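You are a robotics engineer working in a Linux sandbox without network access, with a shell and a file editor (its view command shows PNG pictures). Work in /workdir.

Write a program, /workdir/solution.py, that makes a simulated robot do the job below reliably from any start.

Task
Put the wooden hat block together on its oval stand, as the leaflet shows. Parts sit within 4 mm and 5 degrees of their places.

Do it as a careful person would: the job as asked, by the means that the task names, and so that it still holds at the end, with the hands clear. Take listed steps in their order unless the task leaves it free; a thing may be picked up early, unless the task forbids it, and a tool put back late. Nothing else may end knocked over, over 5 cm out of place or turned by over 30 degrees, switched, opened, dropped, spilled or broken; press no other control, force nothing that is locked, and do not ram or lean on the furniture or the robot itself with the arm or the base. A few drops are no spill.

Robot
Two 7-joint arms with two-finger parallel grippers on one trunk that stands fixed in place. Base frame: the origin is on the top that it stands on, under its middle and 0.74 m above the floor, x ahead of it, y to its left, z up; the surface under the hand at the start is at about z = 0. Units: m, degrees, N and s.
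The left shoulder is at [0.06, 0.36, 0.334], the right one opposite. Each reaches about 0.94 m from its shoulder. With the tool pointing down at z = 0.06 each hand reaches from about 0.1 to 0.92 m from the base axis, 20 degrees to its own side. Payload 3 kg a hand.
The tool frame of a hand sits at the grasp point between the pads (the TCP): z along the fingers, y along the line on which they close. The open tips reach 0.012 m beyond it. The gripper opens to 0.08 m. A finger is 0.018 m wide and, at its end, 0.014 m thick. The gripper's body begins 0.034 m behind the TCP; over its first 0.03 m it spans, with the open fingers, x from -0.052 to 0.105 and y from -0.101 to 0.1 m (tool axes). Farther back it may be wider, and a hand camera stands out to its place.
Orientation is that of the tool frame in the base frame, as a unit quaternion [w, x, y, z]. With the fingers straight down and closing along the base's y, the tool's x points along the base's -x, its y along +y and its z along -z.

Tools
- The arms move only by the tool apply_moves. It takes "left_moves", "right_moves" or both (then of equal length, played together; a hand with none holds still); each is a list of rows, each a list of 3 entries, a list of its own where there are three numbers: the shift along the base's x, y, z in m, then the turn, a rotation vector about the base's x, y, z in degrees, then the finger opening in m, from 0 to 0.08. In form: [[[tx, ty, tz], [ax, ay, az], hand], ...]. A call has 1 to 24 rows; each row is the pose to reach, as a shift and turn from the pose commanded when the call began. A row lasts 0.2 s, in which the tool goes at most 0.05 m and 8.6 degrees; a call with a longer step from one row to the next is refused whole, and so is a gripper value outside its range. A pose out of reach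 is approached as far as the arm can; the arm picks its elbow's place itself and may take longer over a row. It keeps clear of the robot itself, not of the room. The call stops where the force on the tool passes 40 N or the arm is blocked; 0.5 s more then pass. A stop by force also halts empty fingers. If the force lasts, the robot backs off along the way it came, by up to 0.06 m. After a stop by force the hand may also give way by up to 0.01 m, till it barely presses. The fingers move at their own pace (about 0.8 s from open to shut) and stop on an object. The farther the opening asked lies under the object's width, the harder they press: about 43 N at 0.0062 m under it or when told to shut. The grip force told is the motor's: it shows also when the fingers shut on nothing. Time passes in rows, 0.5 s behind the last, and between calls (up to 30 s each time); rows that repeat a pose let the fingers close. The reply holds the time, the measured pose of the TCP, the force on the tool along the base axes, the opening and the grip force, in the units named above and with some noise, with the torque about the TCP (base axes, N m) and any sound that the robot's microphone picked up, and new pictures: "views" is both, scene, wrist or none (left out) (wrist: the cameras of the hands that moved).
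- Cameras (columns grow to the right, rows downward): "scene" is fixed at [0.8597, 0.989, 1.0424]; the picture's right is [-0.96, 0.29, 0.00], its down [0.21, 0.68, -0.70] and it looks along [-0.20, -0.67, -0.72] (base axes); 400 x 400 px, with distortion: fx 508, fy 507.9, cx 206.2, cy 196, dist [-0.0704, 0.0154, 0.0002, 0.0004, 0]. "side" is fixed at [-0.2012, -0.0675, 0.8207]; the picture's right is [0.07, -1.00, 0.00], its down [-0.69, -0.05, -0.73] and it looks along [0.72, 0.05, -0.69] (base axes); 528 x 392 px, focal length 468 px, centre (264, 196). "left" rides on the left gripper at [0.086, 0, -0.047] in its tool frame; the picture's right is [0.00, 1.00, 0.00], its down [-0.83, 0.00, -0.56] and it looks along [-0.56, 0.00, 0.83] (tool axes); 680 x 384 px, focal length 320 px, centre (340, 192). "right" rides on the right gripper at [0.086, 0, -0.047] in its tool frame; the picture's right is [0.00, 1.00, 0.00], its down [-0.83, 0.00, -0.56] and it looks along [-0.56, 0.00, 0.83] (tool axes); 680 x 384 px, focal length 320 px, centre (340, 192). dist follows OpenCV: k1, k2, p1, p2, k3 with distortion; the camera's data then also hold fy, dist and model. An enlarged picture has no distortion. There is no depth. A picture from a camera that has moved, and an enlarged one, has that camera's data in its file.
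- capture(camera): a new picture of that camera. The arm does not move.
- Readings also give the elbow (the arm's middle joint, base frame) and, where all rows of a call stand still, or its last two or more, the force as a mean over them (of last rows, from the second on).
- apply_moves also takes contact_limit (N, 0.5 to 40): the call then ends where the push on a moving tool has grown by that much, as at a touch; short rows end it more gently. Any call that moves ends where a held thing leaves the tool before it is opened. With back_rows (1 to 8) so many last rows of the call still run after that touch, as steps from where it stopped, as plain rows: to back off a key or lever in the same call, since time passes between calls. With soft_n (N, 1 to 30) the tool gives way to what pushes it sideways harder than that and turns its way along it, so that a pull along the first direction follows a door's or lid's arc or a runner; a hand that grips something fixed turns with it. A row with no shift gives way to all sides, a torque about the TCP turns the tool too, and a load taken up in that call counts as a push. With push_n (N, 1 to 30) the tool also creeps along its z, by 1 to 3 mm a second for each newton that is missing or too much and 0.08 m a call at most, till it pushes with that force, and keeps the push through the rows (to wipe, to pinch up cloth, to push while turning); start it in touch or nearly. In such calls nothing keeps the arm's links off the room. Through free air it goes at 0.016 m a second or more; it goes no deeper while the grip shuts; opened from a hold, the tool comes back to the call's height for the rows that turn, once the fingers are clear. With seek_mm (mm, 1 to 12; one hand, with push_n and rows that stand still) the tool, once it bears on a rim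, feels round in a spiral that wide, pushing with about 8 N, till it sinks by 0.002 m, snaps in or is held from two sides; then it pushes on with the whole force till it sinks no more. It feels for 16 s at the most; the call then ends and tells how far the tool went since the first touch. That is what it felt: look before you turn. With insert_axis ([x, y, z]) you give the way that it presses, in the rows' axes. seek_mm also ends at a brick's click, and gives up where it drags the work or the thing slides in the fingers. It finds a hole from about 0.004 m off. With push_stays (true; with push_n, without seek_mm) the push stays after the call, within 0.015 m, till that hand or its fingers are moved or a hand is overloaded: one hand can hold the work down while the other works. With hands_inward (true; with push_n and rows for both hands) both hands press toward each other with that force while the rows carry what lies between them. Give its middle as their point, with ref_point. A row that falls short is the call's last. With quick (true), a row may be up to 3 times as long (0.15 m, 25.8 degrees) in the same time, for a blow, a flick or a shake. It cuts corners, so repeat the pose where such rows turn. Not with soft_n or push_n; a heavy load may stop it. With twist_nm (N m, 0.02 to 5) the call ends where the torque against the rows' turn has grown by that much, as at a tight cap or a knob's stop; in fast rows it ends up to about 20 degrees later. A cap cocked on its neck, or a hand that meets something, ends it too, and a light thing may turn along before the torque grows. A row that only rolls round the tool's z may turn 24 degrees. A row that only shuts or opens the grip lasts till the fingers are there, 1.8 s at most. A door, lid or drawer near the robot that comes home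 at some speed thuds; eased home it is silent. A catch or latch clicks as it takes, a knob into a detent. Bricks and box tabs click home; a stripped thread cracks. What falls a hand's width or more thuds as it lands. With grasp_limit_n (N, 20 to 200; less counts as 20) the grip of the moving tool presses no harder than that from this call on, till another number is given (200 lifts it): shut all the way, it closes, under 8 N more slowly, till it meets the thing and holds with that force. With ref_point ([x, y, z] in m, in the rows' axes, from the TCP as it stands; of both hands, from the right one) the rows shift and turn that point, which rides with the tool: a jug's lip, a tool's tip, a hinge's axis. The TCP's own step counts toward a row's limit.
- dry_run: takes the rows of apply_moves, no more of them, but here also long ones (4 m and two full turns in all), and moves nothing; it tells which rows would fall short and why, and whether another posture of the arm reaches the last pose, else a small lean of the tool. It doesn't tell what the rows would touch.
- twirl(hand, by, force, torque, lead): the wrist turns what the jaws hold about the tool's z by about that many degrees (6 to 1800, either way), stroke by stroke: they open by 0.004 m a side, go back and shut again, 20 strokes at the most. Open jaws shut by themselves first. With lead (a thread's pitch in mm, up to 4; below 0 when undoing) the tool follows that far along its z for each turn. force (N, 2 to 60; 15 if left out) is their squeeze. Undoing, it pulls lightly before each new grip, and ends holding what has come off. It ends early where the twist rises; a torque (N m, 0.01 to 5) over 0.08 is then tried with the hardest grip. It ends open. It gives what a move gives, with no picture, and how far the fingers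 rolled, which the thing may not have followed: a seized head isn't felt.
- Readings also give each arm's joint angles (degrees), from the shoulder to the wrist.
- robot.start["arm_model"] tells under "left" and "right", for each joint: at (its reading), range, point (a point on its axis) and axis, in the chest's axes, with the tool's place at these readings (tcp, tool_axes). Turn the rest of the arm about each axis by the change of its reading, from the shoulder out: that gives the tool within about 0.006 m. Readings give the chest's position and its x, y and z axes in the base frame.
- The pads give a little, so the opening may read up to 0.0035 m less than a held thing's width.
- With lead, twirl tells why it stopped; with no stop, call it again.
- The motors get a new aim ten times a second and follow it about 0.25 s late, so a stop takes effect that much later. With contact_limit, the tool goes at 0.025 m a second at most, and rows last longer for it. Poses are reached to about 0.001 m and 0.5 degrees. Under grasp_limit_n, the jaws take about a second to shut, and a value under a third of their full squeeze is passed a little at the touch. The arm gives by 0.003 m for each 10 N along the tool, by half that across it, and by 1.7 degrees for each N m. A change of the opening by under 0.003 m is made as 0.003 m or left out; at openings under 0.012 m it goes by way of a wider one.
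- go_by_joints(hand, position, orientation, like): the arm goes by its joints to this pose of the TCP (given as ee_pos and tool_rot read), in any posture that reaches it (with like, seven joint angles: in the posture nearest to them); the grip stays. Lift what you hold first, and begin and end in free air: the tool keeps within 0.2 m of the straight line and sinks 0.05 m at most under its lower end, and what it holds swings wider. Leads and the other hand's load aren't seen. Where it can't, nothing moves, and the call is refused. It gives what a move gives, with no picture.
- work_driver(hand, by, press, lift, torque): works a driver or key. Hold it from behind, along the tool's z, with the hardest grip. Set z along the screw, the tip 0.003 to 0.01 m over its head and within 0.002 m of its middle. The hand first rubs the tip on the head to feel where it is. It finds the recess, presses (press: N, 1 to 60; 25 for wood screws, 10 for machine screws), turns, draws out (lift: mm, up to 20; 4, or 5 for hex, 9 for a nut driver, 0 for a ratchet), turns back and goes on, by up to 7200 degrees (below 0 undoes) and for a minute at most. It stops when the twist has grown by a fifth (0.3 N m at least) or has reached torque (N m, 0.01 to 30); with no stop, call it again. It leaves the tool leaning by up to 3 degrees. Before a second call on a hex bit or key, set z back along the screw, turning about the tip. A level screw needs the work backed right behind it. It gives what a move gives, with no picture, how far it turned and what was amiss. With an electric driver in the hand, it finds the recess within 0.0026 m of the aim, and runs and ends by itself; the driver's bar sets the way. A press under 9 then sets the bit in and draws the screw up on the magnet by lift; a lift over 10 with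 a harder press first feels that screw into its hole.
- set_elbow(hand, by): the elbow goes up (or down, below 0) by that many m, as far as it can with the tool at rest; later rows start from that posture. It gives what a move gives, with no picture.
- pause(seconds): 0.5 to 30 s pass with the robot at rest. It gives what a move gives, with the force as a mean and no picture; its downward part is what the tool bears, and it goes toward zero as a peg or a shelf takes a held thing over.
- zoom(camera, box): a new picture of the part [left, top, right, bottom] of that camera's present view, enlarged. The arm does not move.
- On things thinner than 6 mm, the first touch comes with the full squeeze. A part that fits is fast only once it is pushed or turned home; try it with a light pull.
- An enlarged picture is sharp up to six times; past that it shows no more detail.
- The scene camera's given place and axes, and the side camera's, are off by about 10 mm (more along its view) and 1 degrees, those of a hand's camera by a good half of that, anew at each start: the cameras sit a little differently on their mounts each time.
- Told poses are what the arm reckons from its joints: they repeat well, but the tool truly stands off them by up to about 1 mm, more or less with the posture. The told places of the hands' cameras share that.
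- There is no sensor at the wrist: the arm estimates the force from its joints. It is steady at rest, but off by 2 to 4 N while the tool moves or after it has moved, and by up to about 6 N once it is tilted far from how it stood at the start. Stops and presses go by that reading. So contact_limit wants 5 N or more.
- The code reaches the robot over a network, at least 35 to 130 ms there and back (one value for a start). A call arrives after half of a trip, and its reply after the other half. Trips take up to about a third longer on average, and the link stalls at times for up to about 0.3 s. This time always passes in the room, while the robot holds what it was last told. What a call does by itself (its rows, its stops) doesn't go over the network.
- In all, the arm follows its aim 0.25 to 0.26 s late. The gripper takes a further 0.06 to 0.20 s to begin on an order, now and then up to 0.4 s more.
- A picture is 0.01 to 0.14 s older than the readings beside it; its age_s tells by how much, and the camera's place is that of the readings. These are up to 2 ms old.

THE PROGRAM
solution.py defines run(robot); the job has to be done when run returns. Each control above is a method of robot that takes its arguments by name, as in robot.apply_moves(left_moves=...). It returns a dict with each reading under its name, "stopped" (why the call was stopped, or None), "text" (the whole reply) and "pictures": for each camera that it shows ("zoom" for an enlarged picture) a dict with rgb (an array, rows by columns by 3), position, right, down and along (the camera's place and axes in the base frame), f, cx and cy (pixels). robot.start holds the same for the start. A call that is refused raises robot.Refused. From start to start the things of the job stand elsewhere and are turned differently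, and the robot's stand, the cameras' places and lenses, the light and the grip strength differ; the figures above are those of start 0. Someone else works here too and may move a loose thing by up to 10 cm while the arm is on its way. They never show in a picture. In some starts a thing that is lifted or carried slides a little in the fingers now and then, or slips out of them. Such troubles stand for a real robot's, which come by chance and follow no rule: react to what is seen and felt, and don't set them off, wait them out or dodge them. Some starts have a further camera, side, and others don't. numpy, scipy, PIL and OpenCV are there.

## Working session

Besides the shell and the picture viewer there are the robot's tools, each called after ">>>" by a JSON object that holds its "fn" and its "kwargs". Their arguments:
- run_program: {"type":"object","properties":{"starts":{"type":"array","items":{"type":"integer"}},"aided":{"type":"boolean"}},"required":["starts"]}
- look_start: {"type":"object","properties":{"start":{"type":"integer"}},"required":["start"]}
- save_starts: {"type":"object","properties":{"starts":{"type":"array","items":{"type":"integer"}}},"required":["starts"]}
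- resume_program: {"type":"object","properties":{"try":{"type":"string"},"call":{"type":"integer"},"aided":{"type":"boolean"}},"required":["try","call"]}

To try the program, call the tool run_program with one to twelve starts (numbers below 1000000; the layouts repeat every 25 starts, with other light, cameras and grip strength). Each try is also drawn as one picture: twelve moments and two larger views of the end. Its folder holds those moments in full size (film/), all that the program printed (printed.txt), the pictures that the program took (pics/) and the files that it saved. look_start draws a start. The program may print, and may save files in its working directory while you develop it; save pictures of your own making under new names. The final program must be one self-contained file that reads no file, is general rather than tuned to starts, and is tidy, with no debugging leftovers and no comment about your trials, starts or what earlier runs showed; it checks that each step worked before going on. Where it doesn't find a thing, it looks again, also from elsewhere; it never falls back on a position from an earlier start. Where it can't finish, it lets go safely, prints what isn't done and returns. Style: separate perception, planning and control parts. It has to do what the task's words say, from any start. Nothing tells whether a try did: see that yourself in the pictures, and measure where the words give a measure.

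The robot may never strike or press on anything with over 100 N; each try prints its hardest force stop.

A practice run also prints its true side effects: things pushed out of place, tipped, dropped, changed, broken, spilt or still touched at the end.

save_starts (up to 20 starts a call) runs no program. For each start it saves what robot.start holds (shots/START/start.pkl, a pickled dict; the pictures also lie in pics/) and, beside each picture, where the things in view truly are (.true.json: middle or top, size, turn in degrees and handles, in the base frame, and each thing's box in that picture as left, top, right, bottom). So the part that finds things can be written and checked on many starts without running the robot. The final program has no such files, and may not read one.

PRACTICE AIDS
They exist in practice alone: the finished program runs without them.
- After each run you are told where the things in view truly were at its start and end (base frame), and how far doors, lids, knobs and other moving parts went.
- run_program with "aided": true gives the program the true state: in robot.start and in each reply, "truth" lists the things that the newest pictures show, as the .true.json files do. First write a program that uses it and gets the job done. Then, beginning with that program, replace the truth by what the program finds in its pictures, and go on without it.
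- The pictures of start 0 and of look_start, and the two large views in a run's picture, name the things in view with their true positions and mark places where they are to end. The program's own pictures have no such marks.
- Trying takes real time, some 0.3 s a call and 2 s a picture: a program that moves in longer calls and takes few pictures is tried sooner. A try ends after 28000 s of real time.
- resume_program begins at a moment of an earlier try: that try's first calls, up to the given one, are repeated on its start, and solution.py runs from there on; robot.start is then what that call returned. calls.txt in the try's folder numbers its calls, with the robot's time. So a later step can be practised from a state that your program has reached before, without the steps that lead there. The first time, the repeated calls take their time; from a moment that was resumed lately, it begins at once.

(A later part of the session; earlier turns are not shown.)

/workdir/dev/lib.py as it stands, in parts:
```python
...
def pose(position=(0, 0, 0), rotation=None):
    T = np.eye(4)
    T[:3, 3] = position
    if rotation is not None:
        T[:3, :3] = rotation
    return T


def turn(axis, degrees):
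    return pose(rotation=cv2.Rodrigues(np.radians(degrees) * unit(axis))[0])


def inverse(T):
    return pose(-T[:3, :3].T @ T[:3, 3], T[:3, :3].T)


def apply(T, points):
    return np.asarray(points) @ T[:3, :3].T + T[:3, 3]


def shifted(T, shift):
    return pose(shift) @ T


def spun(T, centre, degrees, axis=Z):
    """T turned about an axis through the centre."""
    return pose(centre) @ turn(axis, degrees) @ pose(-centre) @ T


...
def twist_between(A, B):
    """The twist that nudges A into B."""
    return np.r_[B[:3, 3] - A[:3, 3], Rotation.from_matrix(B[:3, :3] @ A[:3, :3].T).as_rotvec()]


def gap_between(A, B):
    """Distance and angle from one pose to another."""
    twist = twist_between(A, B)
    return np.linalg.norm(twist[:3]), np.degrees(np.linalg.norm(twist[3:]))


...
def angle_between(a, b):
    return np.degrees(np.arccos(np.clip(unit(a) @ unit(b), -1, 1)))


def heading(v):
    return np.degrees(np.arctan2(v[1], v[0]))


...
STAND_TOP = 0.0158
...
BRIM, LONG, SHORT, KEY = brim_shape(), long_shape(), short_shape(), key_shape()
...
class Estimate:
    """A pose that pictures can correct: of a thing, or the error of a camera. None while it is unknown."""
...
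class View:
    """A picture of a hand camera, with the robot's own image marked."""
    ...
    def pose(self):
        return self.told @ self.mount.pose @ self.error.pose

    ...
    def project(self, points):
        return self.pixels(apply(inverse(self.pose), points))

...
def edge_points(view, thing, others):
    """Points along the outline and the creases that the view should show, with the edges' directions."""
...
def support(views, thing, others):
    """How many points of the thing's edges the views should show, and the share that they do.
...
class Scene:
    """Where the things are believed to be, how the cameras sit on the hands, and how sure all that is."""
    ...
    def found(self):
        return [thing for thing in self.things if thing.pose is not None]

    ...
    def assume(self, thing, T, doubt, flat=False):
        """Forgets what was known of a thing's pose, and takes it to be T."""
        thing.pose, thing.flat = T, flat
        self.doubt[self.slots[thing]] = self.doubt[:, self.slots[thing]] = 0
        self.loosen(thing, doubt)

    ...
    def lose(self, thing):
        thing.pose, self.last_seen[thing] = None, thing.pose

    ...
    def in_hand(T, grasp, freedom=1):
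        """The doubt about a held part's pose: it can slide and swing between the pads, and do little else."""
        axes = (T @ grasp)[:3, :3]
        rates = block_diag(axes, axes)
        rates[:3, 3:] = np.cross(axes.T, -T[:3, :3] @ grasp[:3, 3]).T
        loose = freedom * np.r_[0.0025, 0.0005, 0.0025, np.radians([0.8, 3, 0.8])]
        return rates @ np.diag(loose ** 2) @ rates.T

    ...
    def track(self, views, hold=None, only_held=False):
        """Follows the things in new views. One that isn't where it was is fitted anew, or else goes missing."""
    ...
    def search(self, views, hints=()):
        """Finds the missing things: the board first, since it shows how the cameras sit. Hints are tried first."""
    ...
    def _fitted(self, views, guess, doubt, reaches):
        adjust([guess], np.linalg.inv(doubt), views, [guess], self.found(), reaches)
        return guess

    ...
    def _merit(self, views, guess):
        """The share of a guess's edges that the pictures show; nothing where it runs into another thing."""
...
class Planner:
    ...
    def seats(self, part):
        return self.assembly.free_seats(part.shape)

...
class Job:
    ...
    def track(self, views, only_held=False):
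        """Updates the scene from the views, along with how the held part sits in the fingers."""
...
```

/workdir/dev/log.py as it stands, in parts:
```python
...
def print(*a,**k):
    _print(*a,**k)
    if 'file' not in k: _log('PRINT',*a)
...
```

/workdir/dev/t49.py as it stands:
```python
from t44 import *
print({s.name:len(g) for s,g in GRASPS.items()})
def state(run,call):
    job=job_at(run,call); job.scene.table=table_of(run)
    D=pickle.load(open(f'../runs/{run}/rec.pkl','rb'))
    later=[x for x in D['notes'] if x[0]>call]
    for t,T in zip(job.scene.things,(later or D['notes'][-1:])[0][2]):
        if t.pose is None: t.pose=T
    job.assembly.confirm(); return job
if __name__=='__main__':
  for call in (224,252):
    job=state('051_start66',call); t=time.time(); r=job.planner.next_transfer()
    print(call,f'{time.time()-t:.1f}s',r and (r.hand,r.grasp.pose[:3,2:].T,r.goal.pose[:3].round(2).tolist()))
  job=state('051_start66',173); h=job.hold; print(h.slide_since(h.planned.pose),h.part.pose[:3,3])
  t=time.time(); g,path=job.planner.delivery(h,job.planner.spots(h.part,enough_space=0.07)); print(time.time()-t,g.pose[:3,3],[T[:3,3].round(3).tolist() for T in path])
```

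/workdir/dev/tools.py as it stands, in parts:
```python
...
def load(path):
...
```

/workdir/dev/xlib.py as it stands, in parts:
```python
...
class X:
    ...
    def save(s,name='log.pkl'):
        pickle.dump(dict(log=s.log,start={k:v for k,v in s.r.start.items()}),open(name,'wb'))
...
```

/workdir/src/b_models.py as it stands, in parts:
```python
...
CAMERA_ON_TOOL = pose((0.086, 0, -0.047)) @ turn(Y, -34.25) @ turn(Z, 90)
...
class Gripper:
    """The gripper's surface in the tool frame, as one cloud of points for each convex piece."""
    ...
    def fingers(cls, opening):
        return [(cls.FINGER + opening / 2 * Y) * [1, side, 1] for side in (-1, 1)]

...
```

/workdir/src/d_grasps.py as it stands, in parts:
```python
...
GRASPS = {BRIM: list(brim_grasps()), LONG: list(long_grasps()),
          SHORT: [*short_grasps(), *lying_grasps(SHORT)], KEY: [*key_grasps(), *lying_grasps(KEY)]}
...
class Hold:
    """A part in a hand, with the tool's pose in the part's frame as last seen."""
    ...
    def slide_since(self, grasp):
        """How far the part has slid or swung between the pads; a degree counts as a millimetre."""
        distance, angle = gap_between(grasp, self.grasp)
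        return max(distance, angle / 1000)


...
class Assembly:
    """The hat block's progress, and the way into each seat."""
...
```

```bash
cd /workdir/dev; export OMP_NUM_THREADS=1 OPENBLAS_NUM_THREADS=1; cat > t60.py <<'E'
import json,sys,pickle
from lib import *
from PIL import Image
R='/workdir/runs/057_start118/pics/'
sc=Scene()
def V(n):
    j=json.load(open(R+n+'.json')); j['rgb']=np.array(Image.open(R+n+'.png').convert('RGB'))
    hand='right' if 'right' in n else 'left'
    return View(j,sc.mounts[hand],[])
def show():
    for t in sc.things:
        if t.pose is not None: print('  ',t.shape.name,np.round(apply(t.pose,t.shape.middle),3),round(heading(t.pose[:3,0])),round(angle_between(t.pose[:3,2],Z)))
views=[V(n) for n in '005_left 007_left 010_left 012_left 016_right 018_right 021_right 023_right'.split()]
sc.search(views); show()
stand=sc.stand.pose
shorts=[p for p in sc.parts if p.shape is SHORT]
for p in sc.parts:
    if p.shape in (BRIM,LONG): sc.lose(p)
for k,(p) in enumerate([p for p in sc.parts if p.shape is BRIM]): sc.assume(p,stand@turn(Z,180*k)@pose([0,0,STAND_TOP]),sc.SEATED,True)
for k,(p) in enumerate([p for p in sc.parts if p.shape is LONG]): sc.assume(p,stand@turn(Z,180*k)@pose([0,0,STAND_TOP]),sc.SEATED,True)
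views=[V(n) for n in '305_left 307_left 309_left 311_left'.split()]
sc.track(views); sc.search(views); print('after drop'); show()
def draw(ns,out):
    ims=[]
    for n in ns:
        v=V(n); im=np.ascontiguousarray(np.array(Image.open(R+n+'.png').convert('RGB')))
        for t in sc.found():
            pts,_=edge_points(v,t,[])
            for x,y in v.project(apply(t.pose,pts)): cv2.circle(im,(int(x),int(y)),1,(0,255,0) if t.shape is SHORT else (255,0,0),-1)
        ims.append(im)
    Image.fromarray(np.vstack([np.hstack(ims[i:i+2]) for i in range(0,len(ims),2)])).save(out)
draw('307_left 309_left 315_left 317_left 321_left 323_left'.split(),'m118b.png')
E
python t60.py; sed -n 86,150p ../src/b_models.py; sed -n 106,182p ../src/d_grasps.py
```

```text
   board [0.515 0.078 0.004] 89 0
   leaflet [0.185 0.021 0.133] -5 0
   stand [0.515 0.078 0.031] 89 0
   brim half [ 0.457 -0.298  0.026] -90 0
   brim half [ 0.513 -0.131  0.027] -91 0
   long crown piece [0.383 0.319 0.063] 76 0
   long crown piece [0.504 0.354 0.064] 87 0
   short crown piece [0.609 0.352 0.063] 86 0
   short crown piece [0.602 0.267 0.064] 93 0
   key piece [0.605 0.481 0.073] 143 0
after drop
   board [0.515 0.078 0.004] 89 0
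   leaflet [0.16  0.009 0.132] 2 0
   stand [0.515 0.078 0.031] 89 0
   long crown piece [0.516 0.079 0.079] 89 0
   long crown piece [0.515 0.079 0.079] -91 0
   short crown piece [0.496 0.287 0.063] 92 0
   short crown piece [0.603 0.267 0.064] 93 0
   key piece [0.606 0.48  0.073] 143 0
def closed(ring):
    return np.vstack([ring, ring[:1]])


BOARD_TOP = 0.011
STAND_TOP = 0.0158
PEG = np.array([0.0635, 0.0784, 0.0])
PEG_TOP = 0.0377
BRIM_TOP = 0.030
BRIM_INSIDE = (0.0906, 0.0757)
BRIM_OUTSIDE = (0.1326, 0.1176)
CROWN_TOP = 0.1037
SLOT = (0.036, 0.025)
KNOB_RADIUS = 0.011

# Where each part's origin, the middle of its foot, lies on the stand.
SEATS = {"brim half": np.array([0.066, 0, 0]), "long crown piece": np.array([0, 0.05, 0]),
         "short crown piece": np.array([0.063, 0, 0]), "key piece": np.zeros(3)}


def crown_levels():
    """Half axes and height of the crown's oval, from its foot up over its shoulder."""
    shoulder = np.linspace(0, np.pi / 2, 8)
    return [(0.0899, 0.0748, 0.0)] + [(0.05 + 0.0399 * c, 0.0361 + 0.0387 * c, CROWN_TOP - 0.0336 * (1 - s))
                                      for c, s in zip(np.cos(shoulder), np.sin(shoulder))]


def long_shape():
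    rings = [arc(a, b, z, np.pi / 2 + np.arccos(SLOT[1] / b) * np.linspace(-1, 1, 21)) for a, b, z in crown_levels()]
    return Shape("long crown piece", [np.array(rings) - SEATS["long crown piece"]])


def short_shape():
    rings = [np.vstack([[SLOT[0], -SLOT[1], z], arc(a, b, z, np.arcsin(SLOT[1] / b) * np.linspace(-1, 1, 9)),
                        [SLOT[0], SLOT[1], z]]) for a, b, z in crown_levels()]
    return Shape("short crown piece", [np.array(rings) - SEATS["short crown piece"]])


def key_shape():
    block = [oblong(SLOT[0] - 0.002, SLOT[1] - 0.002, 0), oblong(*SLOT, 0.005), oblong(*SLOT, CROWN_TOP)]
    knob = [oval(r, r, z, 20) for r, z in ((KNOB_RADIUS, 0.111), (KNOB_RADIUS, 0.122), (KNOB_RADIUS - 0.002, 0.124))]
    return Shape("key piece", [block, knob])


def brim_shape():
    (ia, ib), (oa, ob) = BRIM_INSIDE, BRIM_OUTSIDE
    section = [(ia, ib, 0), (oa, ob, 0.0007), (oa, ob, 0.0116), (ia + 0.002, ib + 0.002, BRIM_TOP), (ia, ib, 0.028)]
    rings = np.stack([arc(*corner, np.linspace(-np.pi / 2, np.pi / 2, 49)) for corner in section], 1)
    holes = []
    for side in (-1, 1):
        normal = unit(Z + 0.46 * unit([0.48, 0.88 * side, 0]))
        rim = closed(oval(0.0044, 0.0044, 0, 12))
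        rim[:, 2] = 0.0232 - rim @ normal / normal[2]
        holes.append((rim + PEG * [1, side, 1] - SEATS["brim half"], normal))
    return Shape("brim half", [rings - SEATS["brim half"]], holes, rings_per_solid=4)


def stand_shape():
    plate = [oval(0.1367, 0.1217, z, 72) for z in (0.0018, STAND_TOP)]
    peg = np.array([oval(r, r, z, 12) for r, z in ((0.004, STAND_TOP), (0.004, PEG_TOP - 0.004), (0.002, PEG_TOP))])
    return Shape("stand", [plate] + [peg + PEG * [i, j, 1] for i in (-1, 1) for j in (-1, 1)])


def board_shape():
    felt = closed(oblong(0.4044, 0.1494, BOARD_TOP))
class Assembly:
    """The hat block's progress, and the way into each seat."""

    # The steps of a part into its seat, in its own frame. Crown pieces go down with room and are then pushed outward.
    WAYS = {BRIM: [(0.003, 0, 0.039), (0.003, 0, 0.0255), (0.0003, 0, 0.0245), (0, 0, 0.002), (0, 0, 0)],
            LONG: [(0, -0.009, 0.04), (0, -0.009, 0.0025), (0, 0.001, 0.002), (0, 0.001, 0)],
            SHORT: [(-0.008, 0, 0.111), (-0.008, 0, 0.0025), (0.001, 0, 0.002), (0.001, 0, 0)],
            KEY: [(0, 0, 0.111), (0, 0, 0.002), (0, 0, 0)]}
    WAY_DOWN = [(0, 0, 0.015), (0, 0, 0)]
    GUIDES = {BRIM: (), LONG: (BRIM,), SHORT: (LONG,), KEY: (LONG, SHORT)}

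    def __init__(self, scene):
        self.scene = scene
        self.seats = {shape: [Goal(shape, turn(Z, yaw) @ pose(SEATS[shape.name] + STAND_TOP * Z)) for yaw in (0, 180)]
                      for shape in self.WAYS}
        self.confirmed = {}

    def misfit(self, part, seat):
        middle = pose(part.shape.middle)
        return gap_between(part.pose @ middle, self.scene.stand.pose @ seat.pose @ middle)

    def seat_of(self, part):
        """The seat that a part is in. A confirmed one has to be clearly out, since looks from afar are less sharp."""
        if part.pose is not None and self.scene.stand.pose is not None:
            leeway = 1.7 if part in self.confirmed else 1
            for seat in self.seats[part.shape]:
                distance, angle = self.misfit(part, seat)
                if distance < 0.0035 * leeway and angle < 4 * leeway:
                    return seat
        return None

    def confirm(self):
        """Notes the parts that have just been seen in their seats, with their poses on the stand."""
        self.confirmed = {part: seat.pose for part in self.scene.parts if (seat := self.seat_of(part))}

    def is_upset(self):
        return not all(map(self.seat_of, self.confirmed))

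    def loose(self):
        return [part for part in self.scene.parts if not self.seat_of(part)]

    def movable(self):
        """The found parts that may be taken: the loose ones, and any that are in their seats ahead of their turn."""
        loose = self.loose()
        return [part for i, part in enumerate(self.scene.parts) if part.pose is not None
                and (part in loose or any(earlier in loose for earlier in self.scene.parts[:i]
                                          if earlier.shape is not part.shape))]

    def due(self):
        """The parts that the leaflet's present step still lacks."""
        loose = self.loose()
        return [part for part in loose if part.shape is loose[0].shape]

    def free_seats(self, shape):
        taken = [self.seat_of(part) for part in self.scene.parts]
        return [seat for seat in self.seats[shape] if seat not in taken]

    def vacancies(self):
        """The seats in which a missing part could be."""
        if self.scene.stand.pose is None:
            return []
        return [Estimate(shape, self.scene.stand.pose @ seat.pose)
                for shape in self.seats for seat in self.free_seats(shape)
                if any(part.shape is shape and part.pose is None for part in self.scene.parts)]

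    def frame(self, shape):
        """The stand's pose, as it is shown by the seated parts that this shape has to fit between."""
        stand = self.scene.stand.pose
        twists = [twist_between(stand, part.pose @ inverse(seat.pose)) for part in self.scene.parts
                  if part.shape in self.GUIDES[shape] and (seat := self.seat_of(part))]
        return nudged(stand, np.mean(twists or [np.zeros(6)], 0) * [1, 1, 0, 0, 0, 1])

    def way(self, goal):
        """The part's poses from just over the goal down into it."""
        if goal.on_stand:
            return np.array([self.frame(goal.shape) @ goal.pose @ pose(step) for step in self.WAYS[goal.shape]])
        return np.array([shifted(goal.pose, step) for step in self.WAY_DOWN])
```

View /workdir/dev/m118b.png

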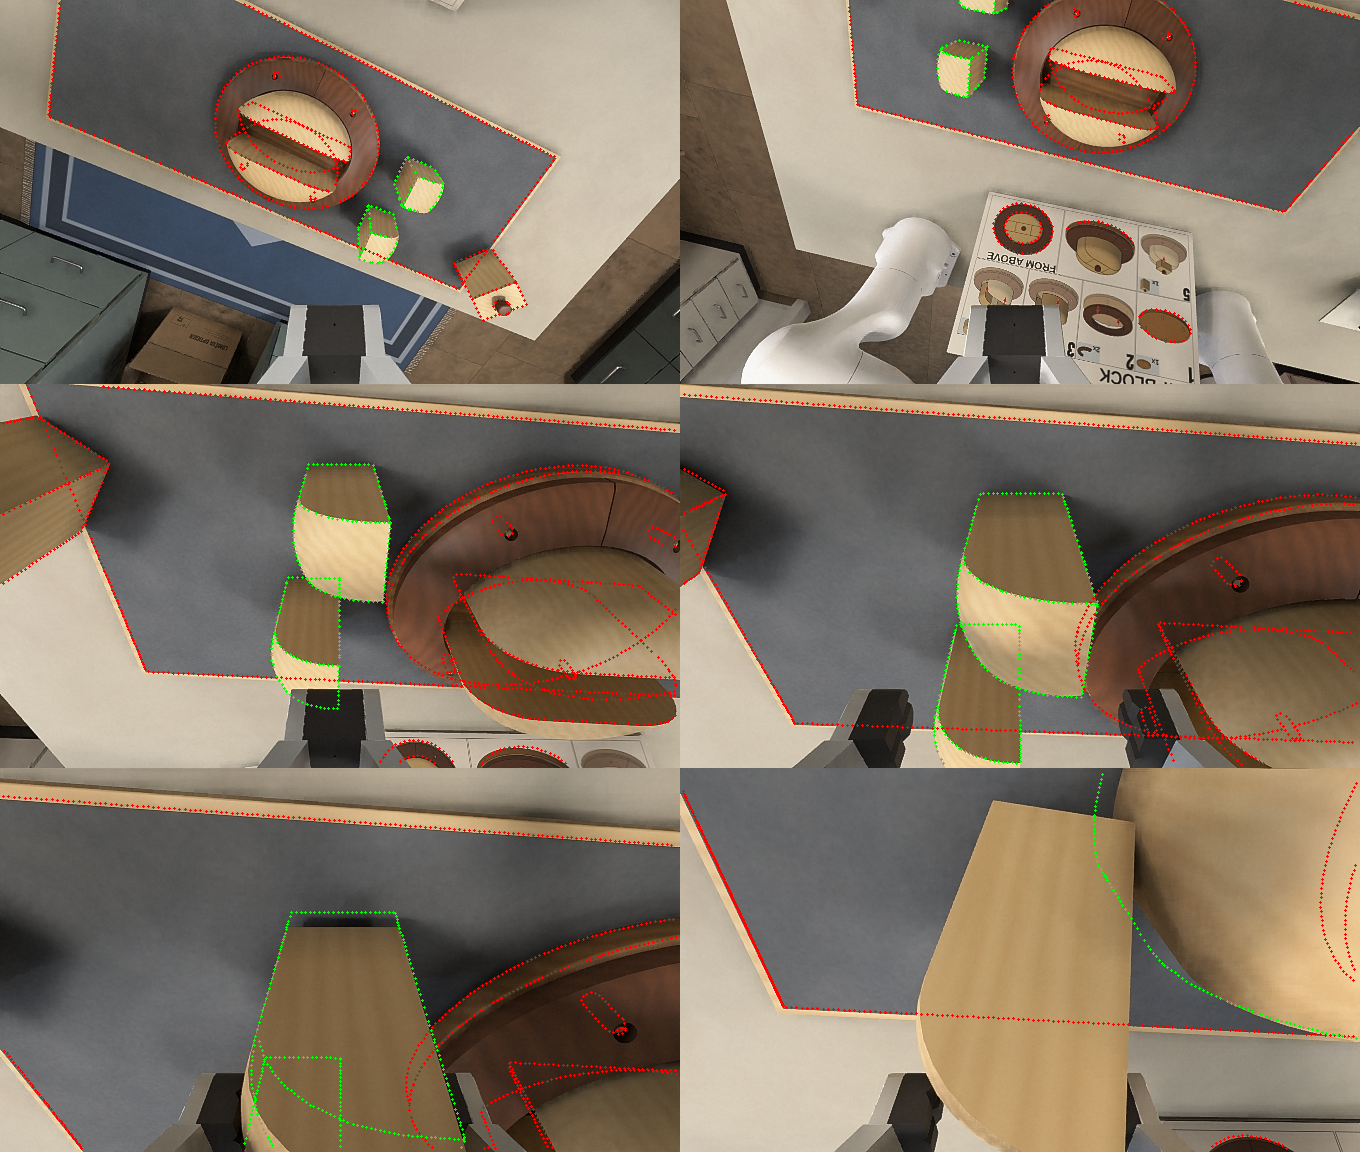

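```bash
cd /workdir/dev; export OMP_NUM_THREADS=1 OPENBLAS_NUM_THREADS=1; sed -n 1,104p ../src/d_grasps.py; sed -n 176,203p ../src/b_models.py; cat > t61.py <<'E'
exec(open('t60.py').read().split("draw('307")[0])
for p in sc.parts:
    if p.shape in (BRIM,LONG) and p.pose is not None: sc.lose(p)
A=Assembly(sc)
for sh in (BRIM,LONG):
    for p,seat in zip([p for p in sc.parts if p.shape is sh],A.seats[sh]): sc.assume(p,stand@seat.pose,sc.SEATED,True)
def VH(n,w):
    j=json.load(open(R+n+'.json')); j['rgb']=np.array(Image.open(R+n+'.png').convert('RGB'))
    v=View(j,sc.mounts['left'],[]); tool=v.told@inverse(CAMERA_ON_TOOL)
    return View(j,sc.mounts['left'],[apply(tool,c) for c in Gripper.fingers(w)]),tool
sc.track([V('315_left')]); sc.track([V('317_left')]); show()
part=max([p for p in sc.parts if p.shape is SHORT],key=lambda p:p.pose[0,3])
v,tool=VH('321_left',0.045)
g=inverse(part.pose)@shifted(tool,-0.012*Z)
pl=min(GRASPS[SHORT],key=lambda q:gap_between(q.pose,g)[0]+gap_between(q.pose,g)[1]/500); print(gap_between(pl.pose,g),pl.width,np.round(pl.pose,3))
hold=Hold('left',part,pl.pose,pl)
def track(v,tool,only):
    T=tool@inverse(hold.grasp); sc.assume(part,T,Scene.in_hand(T,hold.grasp)); print('before',support([v],part,sc.found()))
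    sc.track([v],hold,only); hold.grasp=inverse(part.pose)@tool; print('after',support([v],part,sc.found()),'slide',hold.slide_since(pl.pose))
track(v,tool,False)
v,tool=VH('323_left',0.038); track(v,tool,True)
draw('321_left 323_left'.split(),'m118b.png')
keep=part.pose; part.pose=None; best=[]
for swing in range(-45,46,7):
  for sunk in (0,0.01,0.02):
    T=shifted(spun(tool@inverse(pl.pose),tool[:3,3],swing,tool[:3,1]),-sunk*Z)
    e=sc._fitted([v],Estimate(SHORT,T),sc.ANYHOW,sc.COARSE); best.append((sc._merit([v],e),support([v],e,sc.found()),swing,sunk,e))
best.sort(key=lambda b:-b[1][1])
for b in best[:5]:
    t=twist_between(inverse(pl.pose),inverse(tool)@b[4].pose); print(b[:4],np.round(t[:3],4),np.round(np.degrees(t[3:]),1), 'low',apply(b[4].pose,SHORT.corners)[:,2].min())
E
python t61.py
```

```text
# ======================================================================================
# Planning: how the parts can be held, and where they are to go
# ======================================================================================

@dataclass(eq=False)
class Grasp:
    """The tool's pose in a part's frame, the part's width there, and how much less good than the best it is."""
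    pose: np.ndarray
    width: float
    cost: float

    @property
    def entering(self):
        return min(self.width + 0.014, FULL_OPENING)

    @property
    def leaving(self):
        return min(self.width + 0.009, FULL_OPENING)

    @cached_property
    def points(self):
        return Gripper.points(self.entering)


def grasps_on(shape, point, closing, width, leans, give, cost=0.0, up=Z):
    """Grasps from above that lean about the closing axis, each as deep as it can go; up to give over the point."""
    upright = pose(point, np.c_[np.cross(closing, -up), closing, -up])
    fingers, body = np.vstack(Gripper.fingers(FULL_OPENING)), np.vstack(Gripper.BODY)
    for lean, flip in itertools.product(leans, (0, 180)):
        for rise in np.arange(0, give + 1e-4, 0.001):
            T = shifted(upright @ turn(Y, lean) @ turn(Z, flip), rise * up)
            if shape.distance(apply(T, body)).min() > 0.0045 and ((apply(T, fingers) - point) @ up).min() > -0.0121:
                yield Grasp(T, width, cost + abs(lean) / 30)
                break


def lying_grasps(shape):
    """Grasps round the middle of a piece that lies on any of its four sides."""
    for up in (X, -X, Y, -Y):
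        closing = np.cross(up, Z)
        width = np.ptp(shape.corners @ closing)
        yield from grasps_on(shape, (0, 0, 0.045), closing, width, (0, -20, 20), 0.025, cost=3.0, up=up)


def brim_grasps():
    a, b = np.mean([BRIM_INSIDE, BRIM_OUTSIDE], 0)
    for angle in np.radians(np.arange(-60, 61, 10)):
        across = unit([np.cos(angle) / a, np.sin(angle) / b, 0])
        point = arc(a, b, 0.0145, [angle])[0] - SEATS[BRIM.name]
        yield from grasps_on(BRIM, point, across, 0.042, (0, -15, 15), 0.003, cost=angle ** 2)


def long_grasps():
    yield from grasps_on(LONG, (0, 0, 0.074), Y, 0.05, (0, -9, 9, -18, 18), 0.008)


def short_grasps():
    yield from grasps_on(SHORT, (0, 0, 0.074), X, 0.054, (0, -9, 9), 0.007)
    yield from grasps_on(SHORT, (0, 0, 0.074), Y, 0.05, (0, -15, 15), 0.012, cost=0.5)
    for side in (-1, 1):
        yield from grasps_on(SHORT, (0, -0.011 * side, 0.07), X, 0.054, (30 * side, 45 * side, 55 * side), 0.012)
        yield from grasps_on(SHORT, (0.006 * side, 0, 0.07), Y, 0.05, (30 * side, 45 * side, 55 * side), 0.015)
        yield from grasps_on(SHORT, (0, -0.005 * side, 0.068), X, 0.054, (70 * side, 83 * side), 0.005)
        yield from grasps_on(SHORT, (0.008 * side, 0, 0.07), Y, 0.05, (70 * side, 83 * side), 0.005)


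def key_grasps():
    for yaw in range(0, 180, 30):
        yield from grasps_on(KEY, (0, 0, 0.1185), turn(Z, yaw)[:3, 0], 2 * KNOB_RADIUS, (0, -15, 15), 0.003)
    for side in (-1, 1):
        yield from grasps_on(KEY, (0, -0.012 * side, 0.075), X, 0.072, (35 * side, 45 * side, 55 * side), 0.02)
        yield from grasps_on(KEY, (0.018 * side, 0, 0.075), Y, 0.05, (35 * side, 45 * side, 55 * side), 0.02)
        yield from grasps_on(KEY, (0, -0.007 * side, 0.072), X, 0.072, (70 * side, 83 * side), 0.005)
        yield from grasps_on(KEY, (0.018 * side, 0, 0.072), Y, 0.05, (70 * side, 83 * side), 0.005)


GRASPS = {BRIM: list(brim_grasps()), LONG: list(long_grasps()),
          SHORT: [*short_grasps(), *lying_grasps(SHORT)], KEY: [*key_grasps(), *lying_grasps(KEY)]}


@dataclass
class Hold:
    """A part in a hand, with the tool's pose in the part's frame as last seen."""
    hand: str
    part: Estimate
    grasp: np.ndarray
    planned: Grasp
    tries: int = 0

    def slide_since(self, grasp):
        """How far the part has slid or swung between the pads; a degree counts as a millimetre."""
        distance, angle = gap_between(grasp, self.grasp)
        return max(distance, angle / 1000)


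@dataclass(eq=False)
class Goal:
    """A place for a part: a seat in the stand's frame, or else a spot on the board in the base frame."""
    shape: Shape
    pose: np.ndarray
    on_stand: bool = True

CAMERA_ON_TOOL = pose((0.086, 0, -0.047)) @ turn(Y, -34.25) @ turn(Z, 90)
MAST = Solid(box_corners((-0.1, -0.06, 0), (0.03, 0.06, 0.9)))


def other(hand):
    return HANDS[hand == "left"]


class Gripper:
    """The gripper's surface in the tool frame, as one cloud of points for each convex piece."""

    FINGER = Solid([(x * half, y, z) for x in (-1, 1) for half, thick, z in
                    ((0.009, 0.0145, 0.012), (0.0105, 0.027, -0.021), (0.0105, 0.027, -0.034))
                    for y in (0, thick)]).skin(0.004)
    BODY = [Solid(corners).skin(0.009) for corners in (
        np.vstack([oblong(0.02, 0.1, -0.034), oblong(0.032, 0.103, -0.06), oblong(0.032, 0.103, -0.1)]),
        box_corners((-0.052, -0.02, -0.075), (-0.03, 0.02, -0.04)),
        box_corners((0.07, -0.016, -0.078), (0.115, 0.016, -0.036)),
        box_corners((0.03, -0.01, -0.1), (0.09, 0.01, -0.06)))]

    @classmethod
    def fingers(cls, opening):
        return [(cls.FINGER + opening / 2 * Y) * [1, side, 1] for side in (-1, 1)]

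    @classmethod
    def points(cls, opening):
        return np.vstack(cls.fingers(opening) + cls.BODY)

   board [0.515 0.078 0.004] 89 0
   leaflet [0.185 0.021 0.133] -5 0
   stand [0.515 0.078 0.031] 89 0
   brim half [ 0.457 -0.298  0.026] -90 0
   brim half [ 0.513 -0.131  0.027] -91 0
   long crown piece [0.383 0.319 0.063] 76 0
   long crown piece [0.504 0.354 0.064] 87 0
   short crown piece [0.609 0.352 0.063] 86 0
   short crown piece [0.602 0.267 0.064] 93 0
   key piece [0.605 0.481 0.073] 143 0
after drop
   board [0.515 0.078 0.004] 89 0
   leaflet [0.16  0.009 0.132] 2 0
   stand [0.515 0.078 0.031] 89 0
   long crown piece [0.516 0.079 0.079] 89 0
   long crown piece [0.515 0.079 0.079] -91 0
   short crown piece [0.496 0.287 0.063] 92 0
   short crown piece [0.603 0.267 0.064] 93 0
   key piece [0.606 0.48  0.073] 143 0
   board [0.515 0.079 0.004] 89 0
   leaflet [0.16  0.009 0.132] 2 0
   stand [0.516 0.079 0.031] 89 0
   brim half [0.517 0.144 0.042] 89 0
   brim half [0.514 0.012 0.042] -92 0
   long crown piece [0.465 0.08  0.079] 88 0
   long crown piece [0.566 0.077 0.079] -91 0
   short crown piece [0.496 0.287 0.063] 92 0
   short crown piece [0.603 0.267 0.063] 93 0
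   key piece [0.605 0.48  0.073] 143 0
(np.float64(0.0008112291434322303), np.float64(0.2718991815219965)) 0.054 [[ 0.    -1.     0.     0.   ]
 [-1.    -0.     0.     0.   ]
 [ 0.     0.    -1.     0.075]
 [ 0.     0.     0.     1.   ]]
before (np.int64(86), np.float64(0.6332764936912597))
after (np.int64(84), np.float64(0.9867848311134191)) slide 0.0007531999995610248
before (np.int64(81), np.float64(0.0012937401866516599))
after (np.int64(81), np.float64(0.0)) slide 0.0007531999995610033
(0.0, (np.int64(113), np.float64(0.9310349354749354)), 39, 0.01) [0.0496 0.0127 0.0048] [-10.8  26.5   3.7] low 0.01143199724847808
(0.0, (np.int64(114), np.float64(0.9274932007686272)), 32, 0) [0.0496 0.0126 0.0049] [-10.7  26.5   4.1] low 0.011449640535327306
(0.0, (np.int64(115), np.float64(0.9245401596214162)), 25, 0.01) [0.0495 0.0128 0.0051] [-10.8  26.2   3.6] low 0.011237623135432888
(0.0, (np.int64(115), np.float64(0.9217089241564875)), 39, 0.02) [0.0496 0.0127 0.0049] [-10.8  26.5   3.7] low 0.01138462879519655
(0.0, (np.int64(115), np.float64(0.9212429939382227)), 18, 0) [0.0495 0.0126 0.0049] [-10.8  26.3   3.9] low 0.011433797865640244
```

View /workdir/dev/m118b.png

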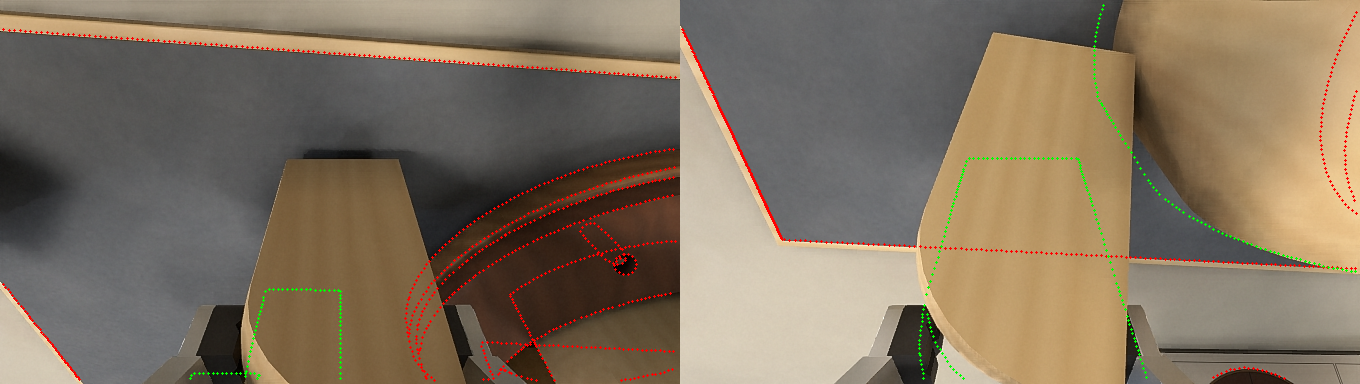

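```bash
cd /workdir/dev; cat log.py rec.py; ls ../runs | tail -40; ls -la ../runs/055*/ | head -30; df -h /workdir | tail -1
```

```text
import traceback as _tb
_L=open('log.txt','w')
def _log(*a): print(*a,file=_L,flush=True)
def _wrap(cls,name,after):
    f=getattr(cls,name)
    def g(self,*a,**k):
        t=_tm.time(); r=f(self,*a,**k); after(self,r,_tm.time()-t,*a,**k); return r
    setattr(cls,name,g)
def _n(th): return th.shape.name[:2]
def _call(self,r,t,control,**k):
    for l in r['text'].split('\n'):
        if 'leant' in l or 'out of reach' in l: print('NOTE',len(self.robot.log),l[:120])
    if control=='apply_moves':
        h='left' if 'left_moves' in k else 'right'; row=k[h+'_moves'][-1]
        _log(f"#{len(self.robot.log)} t{r['time_s']:.0f} {h[0]} {len(k[h+'_moves'])}r d{np.round(np.array(row[0])*1e3,1).tolist()} a{np.round(row[1],1).tolist()} o{row[2]*1e3:.0f} cl{k.get('contact_limit')} -> {np.round(np.array(r[h+'_ee_pos'])*1e3,1).tolist()} F{r[h+'_wrist_force']} w{r[h+'_width']*1e3:.1f} {('STOP '+r['stopped'][:70]) if r['stopped'] else ''} {r.get('sound') or ''}")
    elif control=='go_by_joints': _log(f"#{len(self.robot.log)} swing {k['hand'][0]} {np.round(k['position'],2).tolist()}")
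_wrap(Body,'call',_call)
_tr=Scene.track
def _track(self,views,held=None,only=False):
    t=_tm.time(); before={th:th.pose for th in self.found()}; _tr(self,views,held,only); o=f'  track {len(views)}v {_tm.time()-t:.1f}s '
    for th,T in before.items():
        if th.pose is None: o+=f'{_n(th)} LOST|'; continue
        c,s=support(views,th,self.found()); d,a=gap_between(T,th.pose)
        if c>15: o+=f"{'*' if held and held.part is th else ''}{_n(th)} {c} {s*100:.0f}% {d*1e3:.1f} {a:.1f}|"
    _log(o); _JOB[0].body.robot.notes.append((len(_JOB[0].body.robot.log),len(views),[th.pose for th in self.things],[m.pose for m in self.mounts.values()],[v.error.pose for v in views]))
Scene.track=_track
_wrap(Scene,'search',lambda s,r,t,v,h:_log(f'search {len(v)}v {t:.0f}s missing',[_n(x) for x in s.missing()]))
def _nt(s,r,t):
    _log(f'PLAN {t:.1f}s',r and f"{r.hand} {_n(r.part)} at {r.part.pose[:3,3].round(3).tolist()} grasp {r.grasp.pose[:3,3].round(3).tolist()} lean {angle_between(r.grasp.pose[:3,2],-Z):.0f} seat {r.goal.on_stand} {s.assembly.way(r.goal)[-1][:3,3].round(3).tolist()} q {r.posture.round().tolist()}")
_wrap(Planner,'next_transfer',_nt)
_wrap(Job,'withdraw',lambda s,r,t:_log('WITHDRAWN'))
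def _dl(s,r,t):
    o='SEATED '
    for p in s.scene.parts:
        if (seat:=s.assembly.seat_of(p)):
            tw=twist_between(np.eye(4),inverse(s.scene.stand.pose@seat.pose)@p.pose); o+=f'{_n(p)} {tw[0]*1e3:.1f} {tw[1]*1e3:.1f} {np.degrees(tw[5]):.1f}|'
    _log(o)
_wrap(Job,'deliver',_dl); _wrap(Job,'inspect',_dl)
_JOB=[]
_wrap(Job,'__init__',lambda s,r,t,robot:_JOB.append(s))
_run=run; _print=print
def print(*a,**k):
    _print(*a,**k)
    if 'file' not in k: _log('PRINT',*a)
def run(robot):
    robot=Rec(robot); robot.notes=[]; t=_tm.time()
    try: _run(robot)
    except Exception: print(_tb.format_exc()[-900:])
    _log(f'wall {_tm.time()-t:.0f}s calls {len(robot.log)}'); robot.save()
def _ns(s,r,t):
    _log(f'STROKE {t:.0f}s',s.start[:3,3].round(3).tolist(),round(heading(s.start[:3,0])),'FD' if s.resting is Righter.FLAT_DOWN else 'CD',r and f"{r.hand} {'TIP' if len(r.arc) else len(r.tools)} {r.tools[0,:3,3].round(3).tolist()} z{r.tools[0,:3,2].round(1).tolist()} => {apply(r.result,.048*Z).round(3).tolist()} {round(heading(-r.result[:3,2]))}")
_wrap(Righter,'next_stroke',_ns)
_wrap(Nudger,'next_stroke',_ns)
import pickle as _pk, time as _tm
class Rec:
    def __init__(s,robot):
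        s._r=robot; s.start=robot.start; s.Refused=robot.Refused; s.log=[]
    def __getattr__(s,name):
        def f(**kw):
            t=_tm.time()
            try: r=getattr(s._r,name)(**kw)
            except s.Refused as e:
                s.log.append((name,kw,dict(refused=str(e)))); raise
            s.log.append((name,kw,dict(r,wall=_tm.time()-t))); return r
        return f
    def save(s): _pk.dump(dict(start=dict(s.start),log=s.log,notes=s.__dict__.get('notes')),open('rec.pkl','wb'))
051_start87
051_start93
052_start66
053_start66
054_start109
054_start110
054_start112
054_start116
054_start120
054_start91
054_start92
054_start94
055_start100
055_start101
055_start102
055_start103
055_start104
055_start105
055_start106
055_start107
056_start108
056_start111
056_start113
056_start114
056_start115
056_start121
056_start122
056_start123
057_start117
057_start118
057_start119
057_start124
057_start125
057_start126
058_start127
058_start128
058_start129
058_start130
058_start133
058_start134
../runs/055_start100/:
total 1332
drwxr-xr-x   2 agent agent    4096 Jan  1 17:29 .
drwxr-xr-x 195 agent agent    4096 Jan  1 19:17 ..
-rw-r--r--   1 agent agent    6412 Jan  1  1970 calls.txt
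-rw-r--r--   1 agent agent 1181309 Jan  1  1970 film.png
-rw-r--r--   1 agent agent   28056 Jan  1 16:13 log.txt
-rw-r--r--   1 agent agent     131 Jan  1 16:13 printed.txt
-rw-r--r--   1 agent agent  127083 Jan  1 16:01 solution.py

../runs/055_start101/:
total 1400
drwxr-xr-x   2 agent agent    4096 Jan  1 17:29 .
drwxr-xr-x 195 agent agent    4096 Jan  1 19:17 ..
-rw-r--r--   1 agent agent    9782 Jan  1  1970 calls.txt
-rw-r--r--   1 agent agent 1233585 Jan  1  1970 film.png
-rw-r--r--   1 agent agent   39149 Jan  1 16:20 log.txt
-rw-r--r--   1 agent agent      31 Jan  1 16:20 printed.txt
-rw-r--r--   1 agent agent  127083 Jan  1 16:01 solution.py

../runs/055_start102/:
total 1336
drwxr-xr-x   2 agent agent    4096 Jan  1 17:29 .
drwxr-xr-x 195 agent agent    4096 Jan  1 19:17 ..
-rw-r--r--   1 agent agent    4879 Jan  1  1970 calls.txt
-rw-r--r--   1 agent agent 1188896 Jan  1  1970 film.png
-rw-r--r--   1 agent agent   22315 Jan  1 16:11 log.txt
-rw-r--r--   1 agent agent      31 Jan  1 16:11 printed.txt
-rw-r--r--   1 agent agent  127083 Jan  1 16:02 solution.py

/dev/vda        252G  3.1G   79G   4% /
```

```bash
cd /workdir/dev; cat > t62.py <<'E'
import glob,re,collections
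H=collections.defaultdict(list)
for f in sorted(glob.glob('../runs/05[1456]*/log.txt')+glob.glob('../runs/04[89]*/log.txt')+glob.glob('../runs/050*/log.txt')):
    L=open(f).read().split('\n'); prev=None
    for i,l in enumerate(L):
        m=re.search(r'track (\d+)v.*\*(\w+) (\d+) (\d+)% ([\d.]+) ([\d.]+)',l)
        if m:
            H[m[2],m[1]].append(int(m[4]))
            if int(m[4])<45 and (m[2]!='br' or int(m[4])<20):
                ws=[re.search(r' w([\d.]+)',x)[1] for x in L[max(i-14,0):i] if ' w' in x and re.search(r' w([\d.]+)',x)]
                print(f.split('/')[2],L[i-1].split()[0],m.groups(),'prev',prev,'w',ws[-4:],'| next:',[x[:60] for x in L[i+1:i+4] if x.startswith('PRINT')])
            prev=m[4]
import numpy as np
for k,v in sorted(H.items()): print(k,len(v),np.percentile(v,[0,1,5,25,50]))
E
python t62.py
```

```text
050_start66 #168 ('2', 'sh', '147', '18', '2.7', '2.0') prev 97 w ['53.2', '53.2', '48.6', '48.6'] | next: ['PRINT Setback: the short crown piece is no longer where it w']
050_start66 #181 ('4', 'sh', '64', '7', '1.4', '0.1') prev 18 w ['48.6', '48.6', '48.6'] | next: []
054_start109 #200 ('1', 'ke', '139', '5', '0.9', '0.2') prev 89 w ['80.2', '71.8', '71.8', '72.2'] | next: ['PRINT Setback: the key piece slipped out of the fingers']
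055_start106 #88 ('1', 'lo', '149', '1', '1.7', '0.6') prev 92 w ['63.7', '49.3', '49.3', '44.1'] | next: ['PRINT Setback: the long crown piece slid in the fingers']
056_start115 #155 ('1', 'sh', '82', '5', '1.1', '0.7') prev 85 w ['68.3', '53.4', '53.4', '42.5'] | next: ['PRINT Setback: the short crown piece slipped out of the fing']
('br', '1') 187 [53.   67.44 71.   87.   93.  ]
('br', '2') 154 [58.   64.12 69.   76.   80.  ]
('ke', '1') 161 [ 5.  59.6 69.  76.  88. ]
('ke', '2') 94 [66.   66.93 69.   88.   91.  ]
('lo', '1') 200 [ 1.   76.98 88.   96.   98.  ]
('lo', '2') 162 [77.   77.61 82.   87.   90.  ]
('sh', '1') 284 [ 5.   71.15 79.   88.75 95.  ]
('sh', '2') 163 [18.   69.62 80.   87.   91.  ]
('sh', '4') 3 [ 7.    8.28 13.4  39.   71.  ]
('sh', '8') 1 [79. 79. 79. 79. 79.]
```

```bash
cd /workdir/dev; cp -r ../src src_058; cp ../solution.py solution_058.py; cat ed.py; cat hook3.py mkhook.py
```

```text
def edit(p,*pairs):
    p='/workdir/src/'+p; s=open(p).read()
    for a,b in pairs:
        if isinstance(a,tuple):
            i=s.index(a[0]); j=s.index(a[1],i) if a[1] else len(s); s=s[:i]+b+s[j:]
        else:
            assert a in s,a; s=s.replace(a,b)
    open(p,'w').write(s)

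_init2=Job.__init__
def _seed(self,robot):
    robot.start=dict(robot.start); robot.start.setdefault('arm_model',{'left': {'at': [-2.64, -9.86, 0.73, 134.43, 0.09, 55.48, -1.86], 'range': [[-164.0, 164.0], [-99.0, 99.0], [-164.0, 164.0], [6.0, 174.0], [-164.0, 164.0], [-33.0, 179.0], [-209.0, 119.0]], 'point': [[0.06, 0.36, 0.0], [0.06, 0.36, 0.0], [0.0059, 0.3575, 0.3114], [0.0872, 0.3602, 0.3255], [0.45, 0.3727, 0.1756], [0.45, 0.3727, 0.1756], [0.5378, 0.3758, 0.0685]], 'axis': [[0.0, 0.0, -1.0], [-0.0461, 0.9989, 0.0], [0.1711, 0.0079, -0.9852], [-0.0336, 0.9994, 0.0022], [-0.8229, -0.0289, 0.5674], [-0.0345, 0.9994, 0.0009], [0.0008, -0.0009, 1.0]], 'slides': [False, False, False, False, False, False, False], 'tcp': [0.5377, 0.3759, -0.0315], 'tool_axes': [[-1.0, -0.002, 0.0008], [-0.002, 1.0, 0.0009], [-0.0008, 0.0009, -1.0]]}, 'right': {'at': [17.65, 9.64, 5.32, 105.37, -1.0, 65.05, 23.33], 'range': [[-164.0, 164.0], [-99.0, 99.0], [-164.0, 164.0], [6.0, 174.0], [-164.0, 164.0], [-33.0, 179.0], [-209.0, 119.0]], 'point': [[0.06, -0.36, 0.0], [0.06, -0.36, 0.0], [0.1104, -0.344, 0.3116], [0.1853, -0.3121, 0.2978], [0.5375, -0.1619, 0.2105], [0.5375, -0.1619, 0.2105], [0.6183, -0.1271, 0.1035]], 'axis': [[0.0, 0.0, 1.0], [-0.3032, 0.9529, 0.0], [0.1596, 0.0508, 0.9859], [-0.389, 0.9211, 0.0155], [0.8326, 0.3587, -0.422], [-0.3958, 0.9183, -0.0002], [-0.0001, -0.0003, -1.0]], 'slides': [False, False, False, False, False, False, False], 'tcp': [0.6183, -0.1271, 0.0035], 'tool_axes': [[-1.0, 0.0002, 0.0001], [0.0002, 1.0, -0.0003], [-0.0001, -0.0003, -1.0]]}})
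    robot.start['pictures']={h:robot._r.capture(camera=h)['pictures'][h] for h in HANDS}
    _init2(self,robot)
    for t,T in zip(self.scene.things,[[[-0.015367, -0.99988, 0.001951, 0.534863], [0.999882, -0.015367, 0.000207, 0.078221], [-0.000177, 0.001954, 0.999998, -0.001124], [0.0, 0.0, 0.0, 1.0]], [[0.991907, 0.126961, -0.001007, 0.202433], [-0.126961, 0.991908, -0.000247, -0.022026], [0.000967, 0.000373, 0.999999, 0.000865], [0.0, 0.0, 0.0, 1.0]], [[-0.00552, -0.999984, -0.001364, 0.534982], [0.999985, -0.00552, -0.000297, 0.077415], [0.00029, -0.001366, 0.999999, 0.010699], [0.0, 0.0, 0.0, 1.0]], [[-0.007767, -0.99997, 0.000519, 0.534732], [0.99997, -0.007767, 0.000104, 0.144037], [-0.0001, 0.00052, 1.0, 0.027386], [0.0, 0.0, 0.0, 1.0]], [[0.006063, 0.999981, 0.000572, 0.535941], [-0.999982, 0.006063, 0.000111, 0.01117], [0.000108, -0.000573, 1.0, 0.027428], [0.0, 0.0, 0.0, 1.0]], [[-0.001375, -0.999998, 0.001202, 0.485226], [0.999999, -0.001375, -8e-06, 0.077526], [1e-05, 0.001202, 0.999999, 0.027545], [0.0, 0.0, 0.0, 1.0]], [[-0.012182, 0.999925, -0.001562, 0.586145], [-0.999926, -0.012182, 5.8e-05, 0.076675], [3.9e-05, 0.001563, 0.999999, 0.027807], [0.0, 0.0, 0.0, 1.0]], [[0.286662, 0.453676, -0.843803, 0.401034], [0.037396, -0.885394, -0.463334, -0.06554], [-0.957302, 0.101265, -0.270775, 0.044145], [0.0, 0.0, 0.0, 1.0]], [[0.005768, -0.999983, -0.001107, 0.535858], [0.999917, 0.00578, -0.011475, 0.142478], [0.011481, -0.001041, 0.999934, 0.027827], [0.0, 0.0, 0.0, 1.0]], [[0.999582, 0.00991, 0.027142, 0.560692], [-0.027452, 0.032637, 0.99909, 0.528742], [0.009016, -0.999418, 0.032895, 0.023106], [0.0, 0.0, 0.0, 1.0]]]):
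        if T is not None:
            T=np.array(T); T[:3,:3]=Rotation.from_matrix(T[:3,:3]).as_matrix()
            flat=T[2,2]>.9995; self.scene.assume(t,T,Scene.SEATED if flat else Scene.RELEASED,flat)
    for m,T in zip(self.scene.mounts.values(),[[[1.0, 0.000124, 0.000165, -0.000525], [-0.000124, 1.0, 0.00066, -0.00398], [-0.000165, -0.00066, 1.0, 0.010958], [0.0, 0.0, 0.0, 1.0]], [[0.999951, 0.00743, -0.006536, -0.003494], [-0.007415, 0.99997, 0.00225, -0.001674], [0.006552, -0.002202, 0.999976, 0.009631], [0.0, 0.0, 0.0, 1.0]]]):
        T=np.array(T); T[:3,:3]=Rotation.from_matrix(T[:3,:3]).as_matrix(); self.scene.assume(m,T,spread(.0005,.05))
    self.assembly.confirm(); self.scene.table=Solid(np.array([[-0.1, -0.9, -1.0], [-0.1, 0.192, -1.0], [-0.082, 0.624, -1.0], [-0.076, 0.696, -1.0], [-0.064, 0.702, -1.0], [0.716, 0.702, -1.0], [0.722, -0.9, -1.0], [0.722, 0.006, -1.0], [-0.1, -0.9, 1.0], [-0.1, 0.192, 1.0], [-0.082, 0.624, 1.0], [-0.076, 0.696, 1.0], [-0.064, 0.702, 1.0], [0.716, 0.702, 1.0], [0.722, -0.9, 1.0], [0.722, 0.006, 1.0]]))
Job.__init__=_seed
# mkhook.py RUN CALL: a hook that seeds a resumed job with the beliefs of a logged run
from t49 import *
run,call=sys.argv[1],int(sys.argv[2]); job=state(run,call); D=pickle.load(open(f'../runs/{run}/rec.pkl','rb'))
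L=lambda T:None if T is None else np.round(T,6).tolist()
open('hook3.py','w').write(f'''
_init2=Job.__init__
def _seed(self,robot):
    robot.start=dict(robot.start); robot.start.setdefault('arm_model',{json.loads(json.dumps(D['start']['arm_model'],default=lambda a:a.tolist()))})
    robot.start['pictures']={{h:robot._r.capture(camera=h)['pictures'][h] for h in HANDS}}
    _init2(self,robot)
    for t,T in zip(self.scene.things,{[L(t.pose) for t in job.scene.things]}):
        if T is not None:
            T=np.array(T); T[:3,:3]=Rotation.from_matrix(T[:3,:3]).as_matrix()
            flat=T[2,2]>.9995; self.scene.assume(t,T,Scene.SEATED if flat else Scene.RELEASED,flat)
    for m,T in zip(self.scene.mounts.values(),{[L(m.pose) for m in job.scene.mounts.values()]}):
        T=np.array(T); T[:3,:3]=Rotation.from_matrix(T[:3,:3]).as_matrix(); self.scene.assume(m,T,spread(.0005,.05))
    self.assembly.confirm(); self.scene.table=Solid(np.array({L(job.scene.table.corners)}))
Job.__init__=_seed
''')
```

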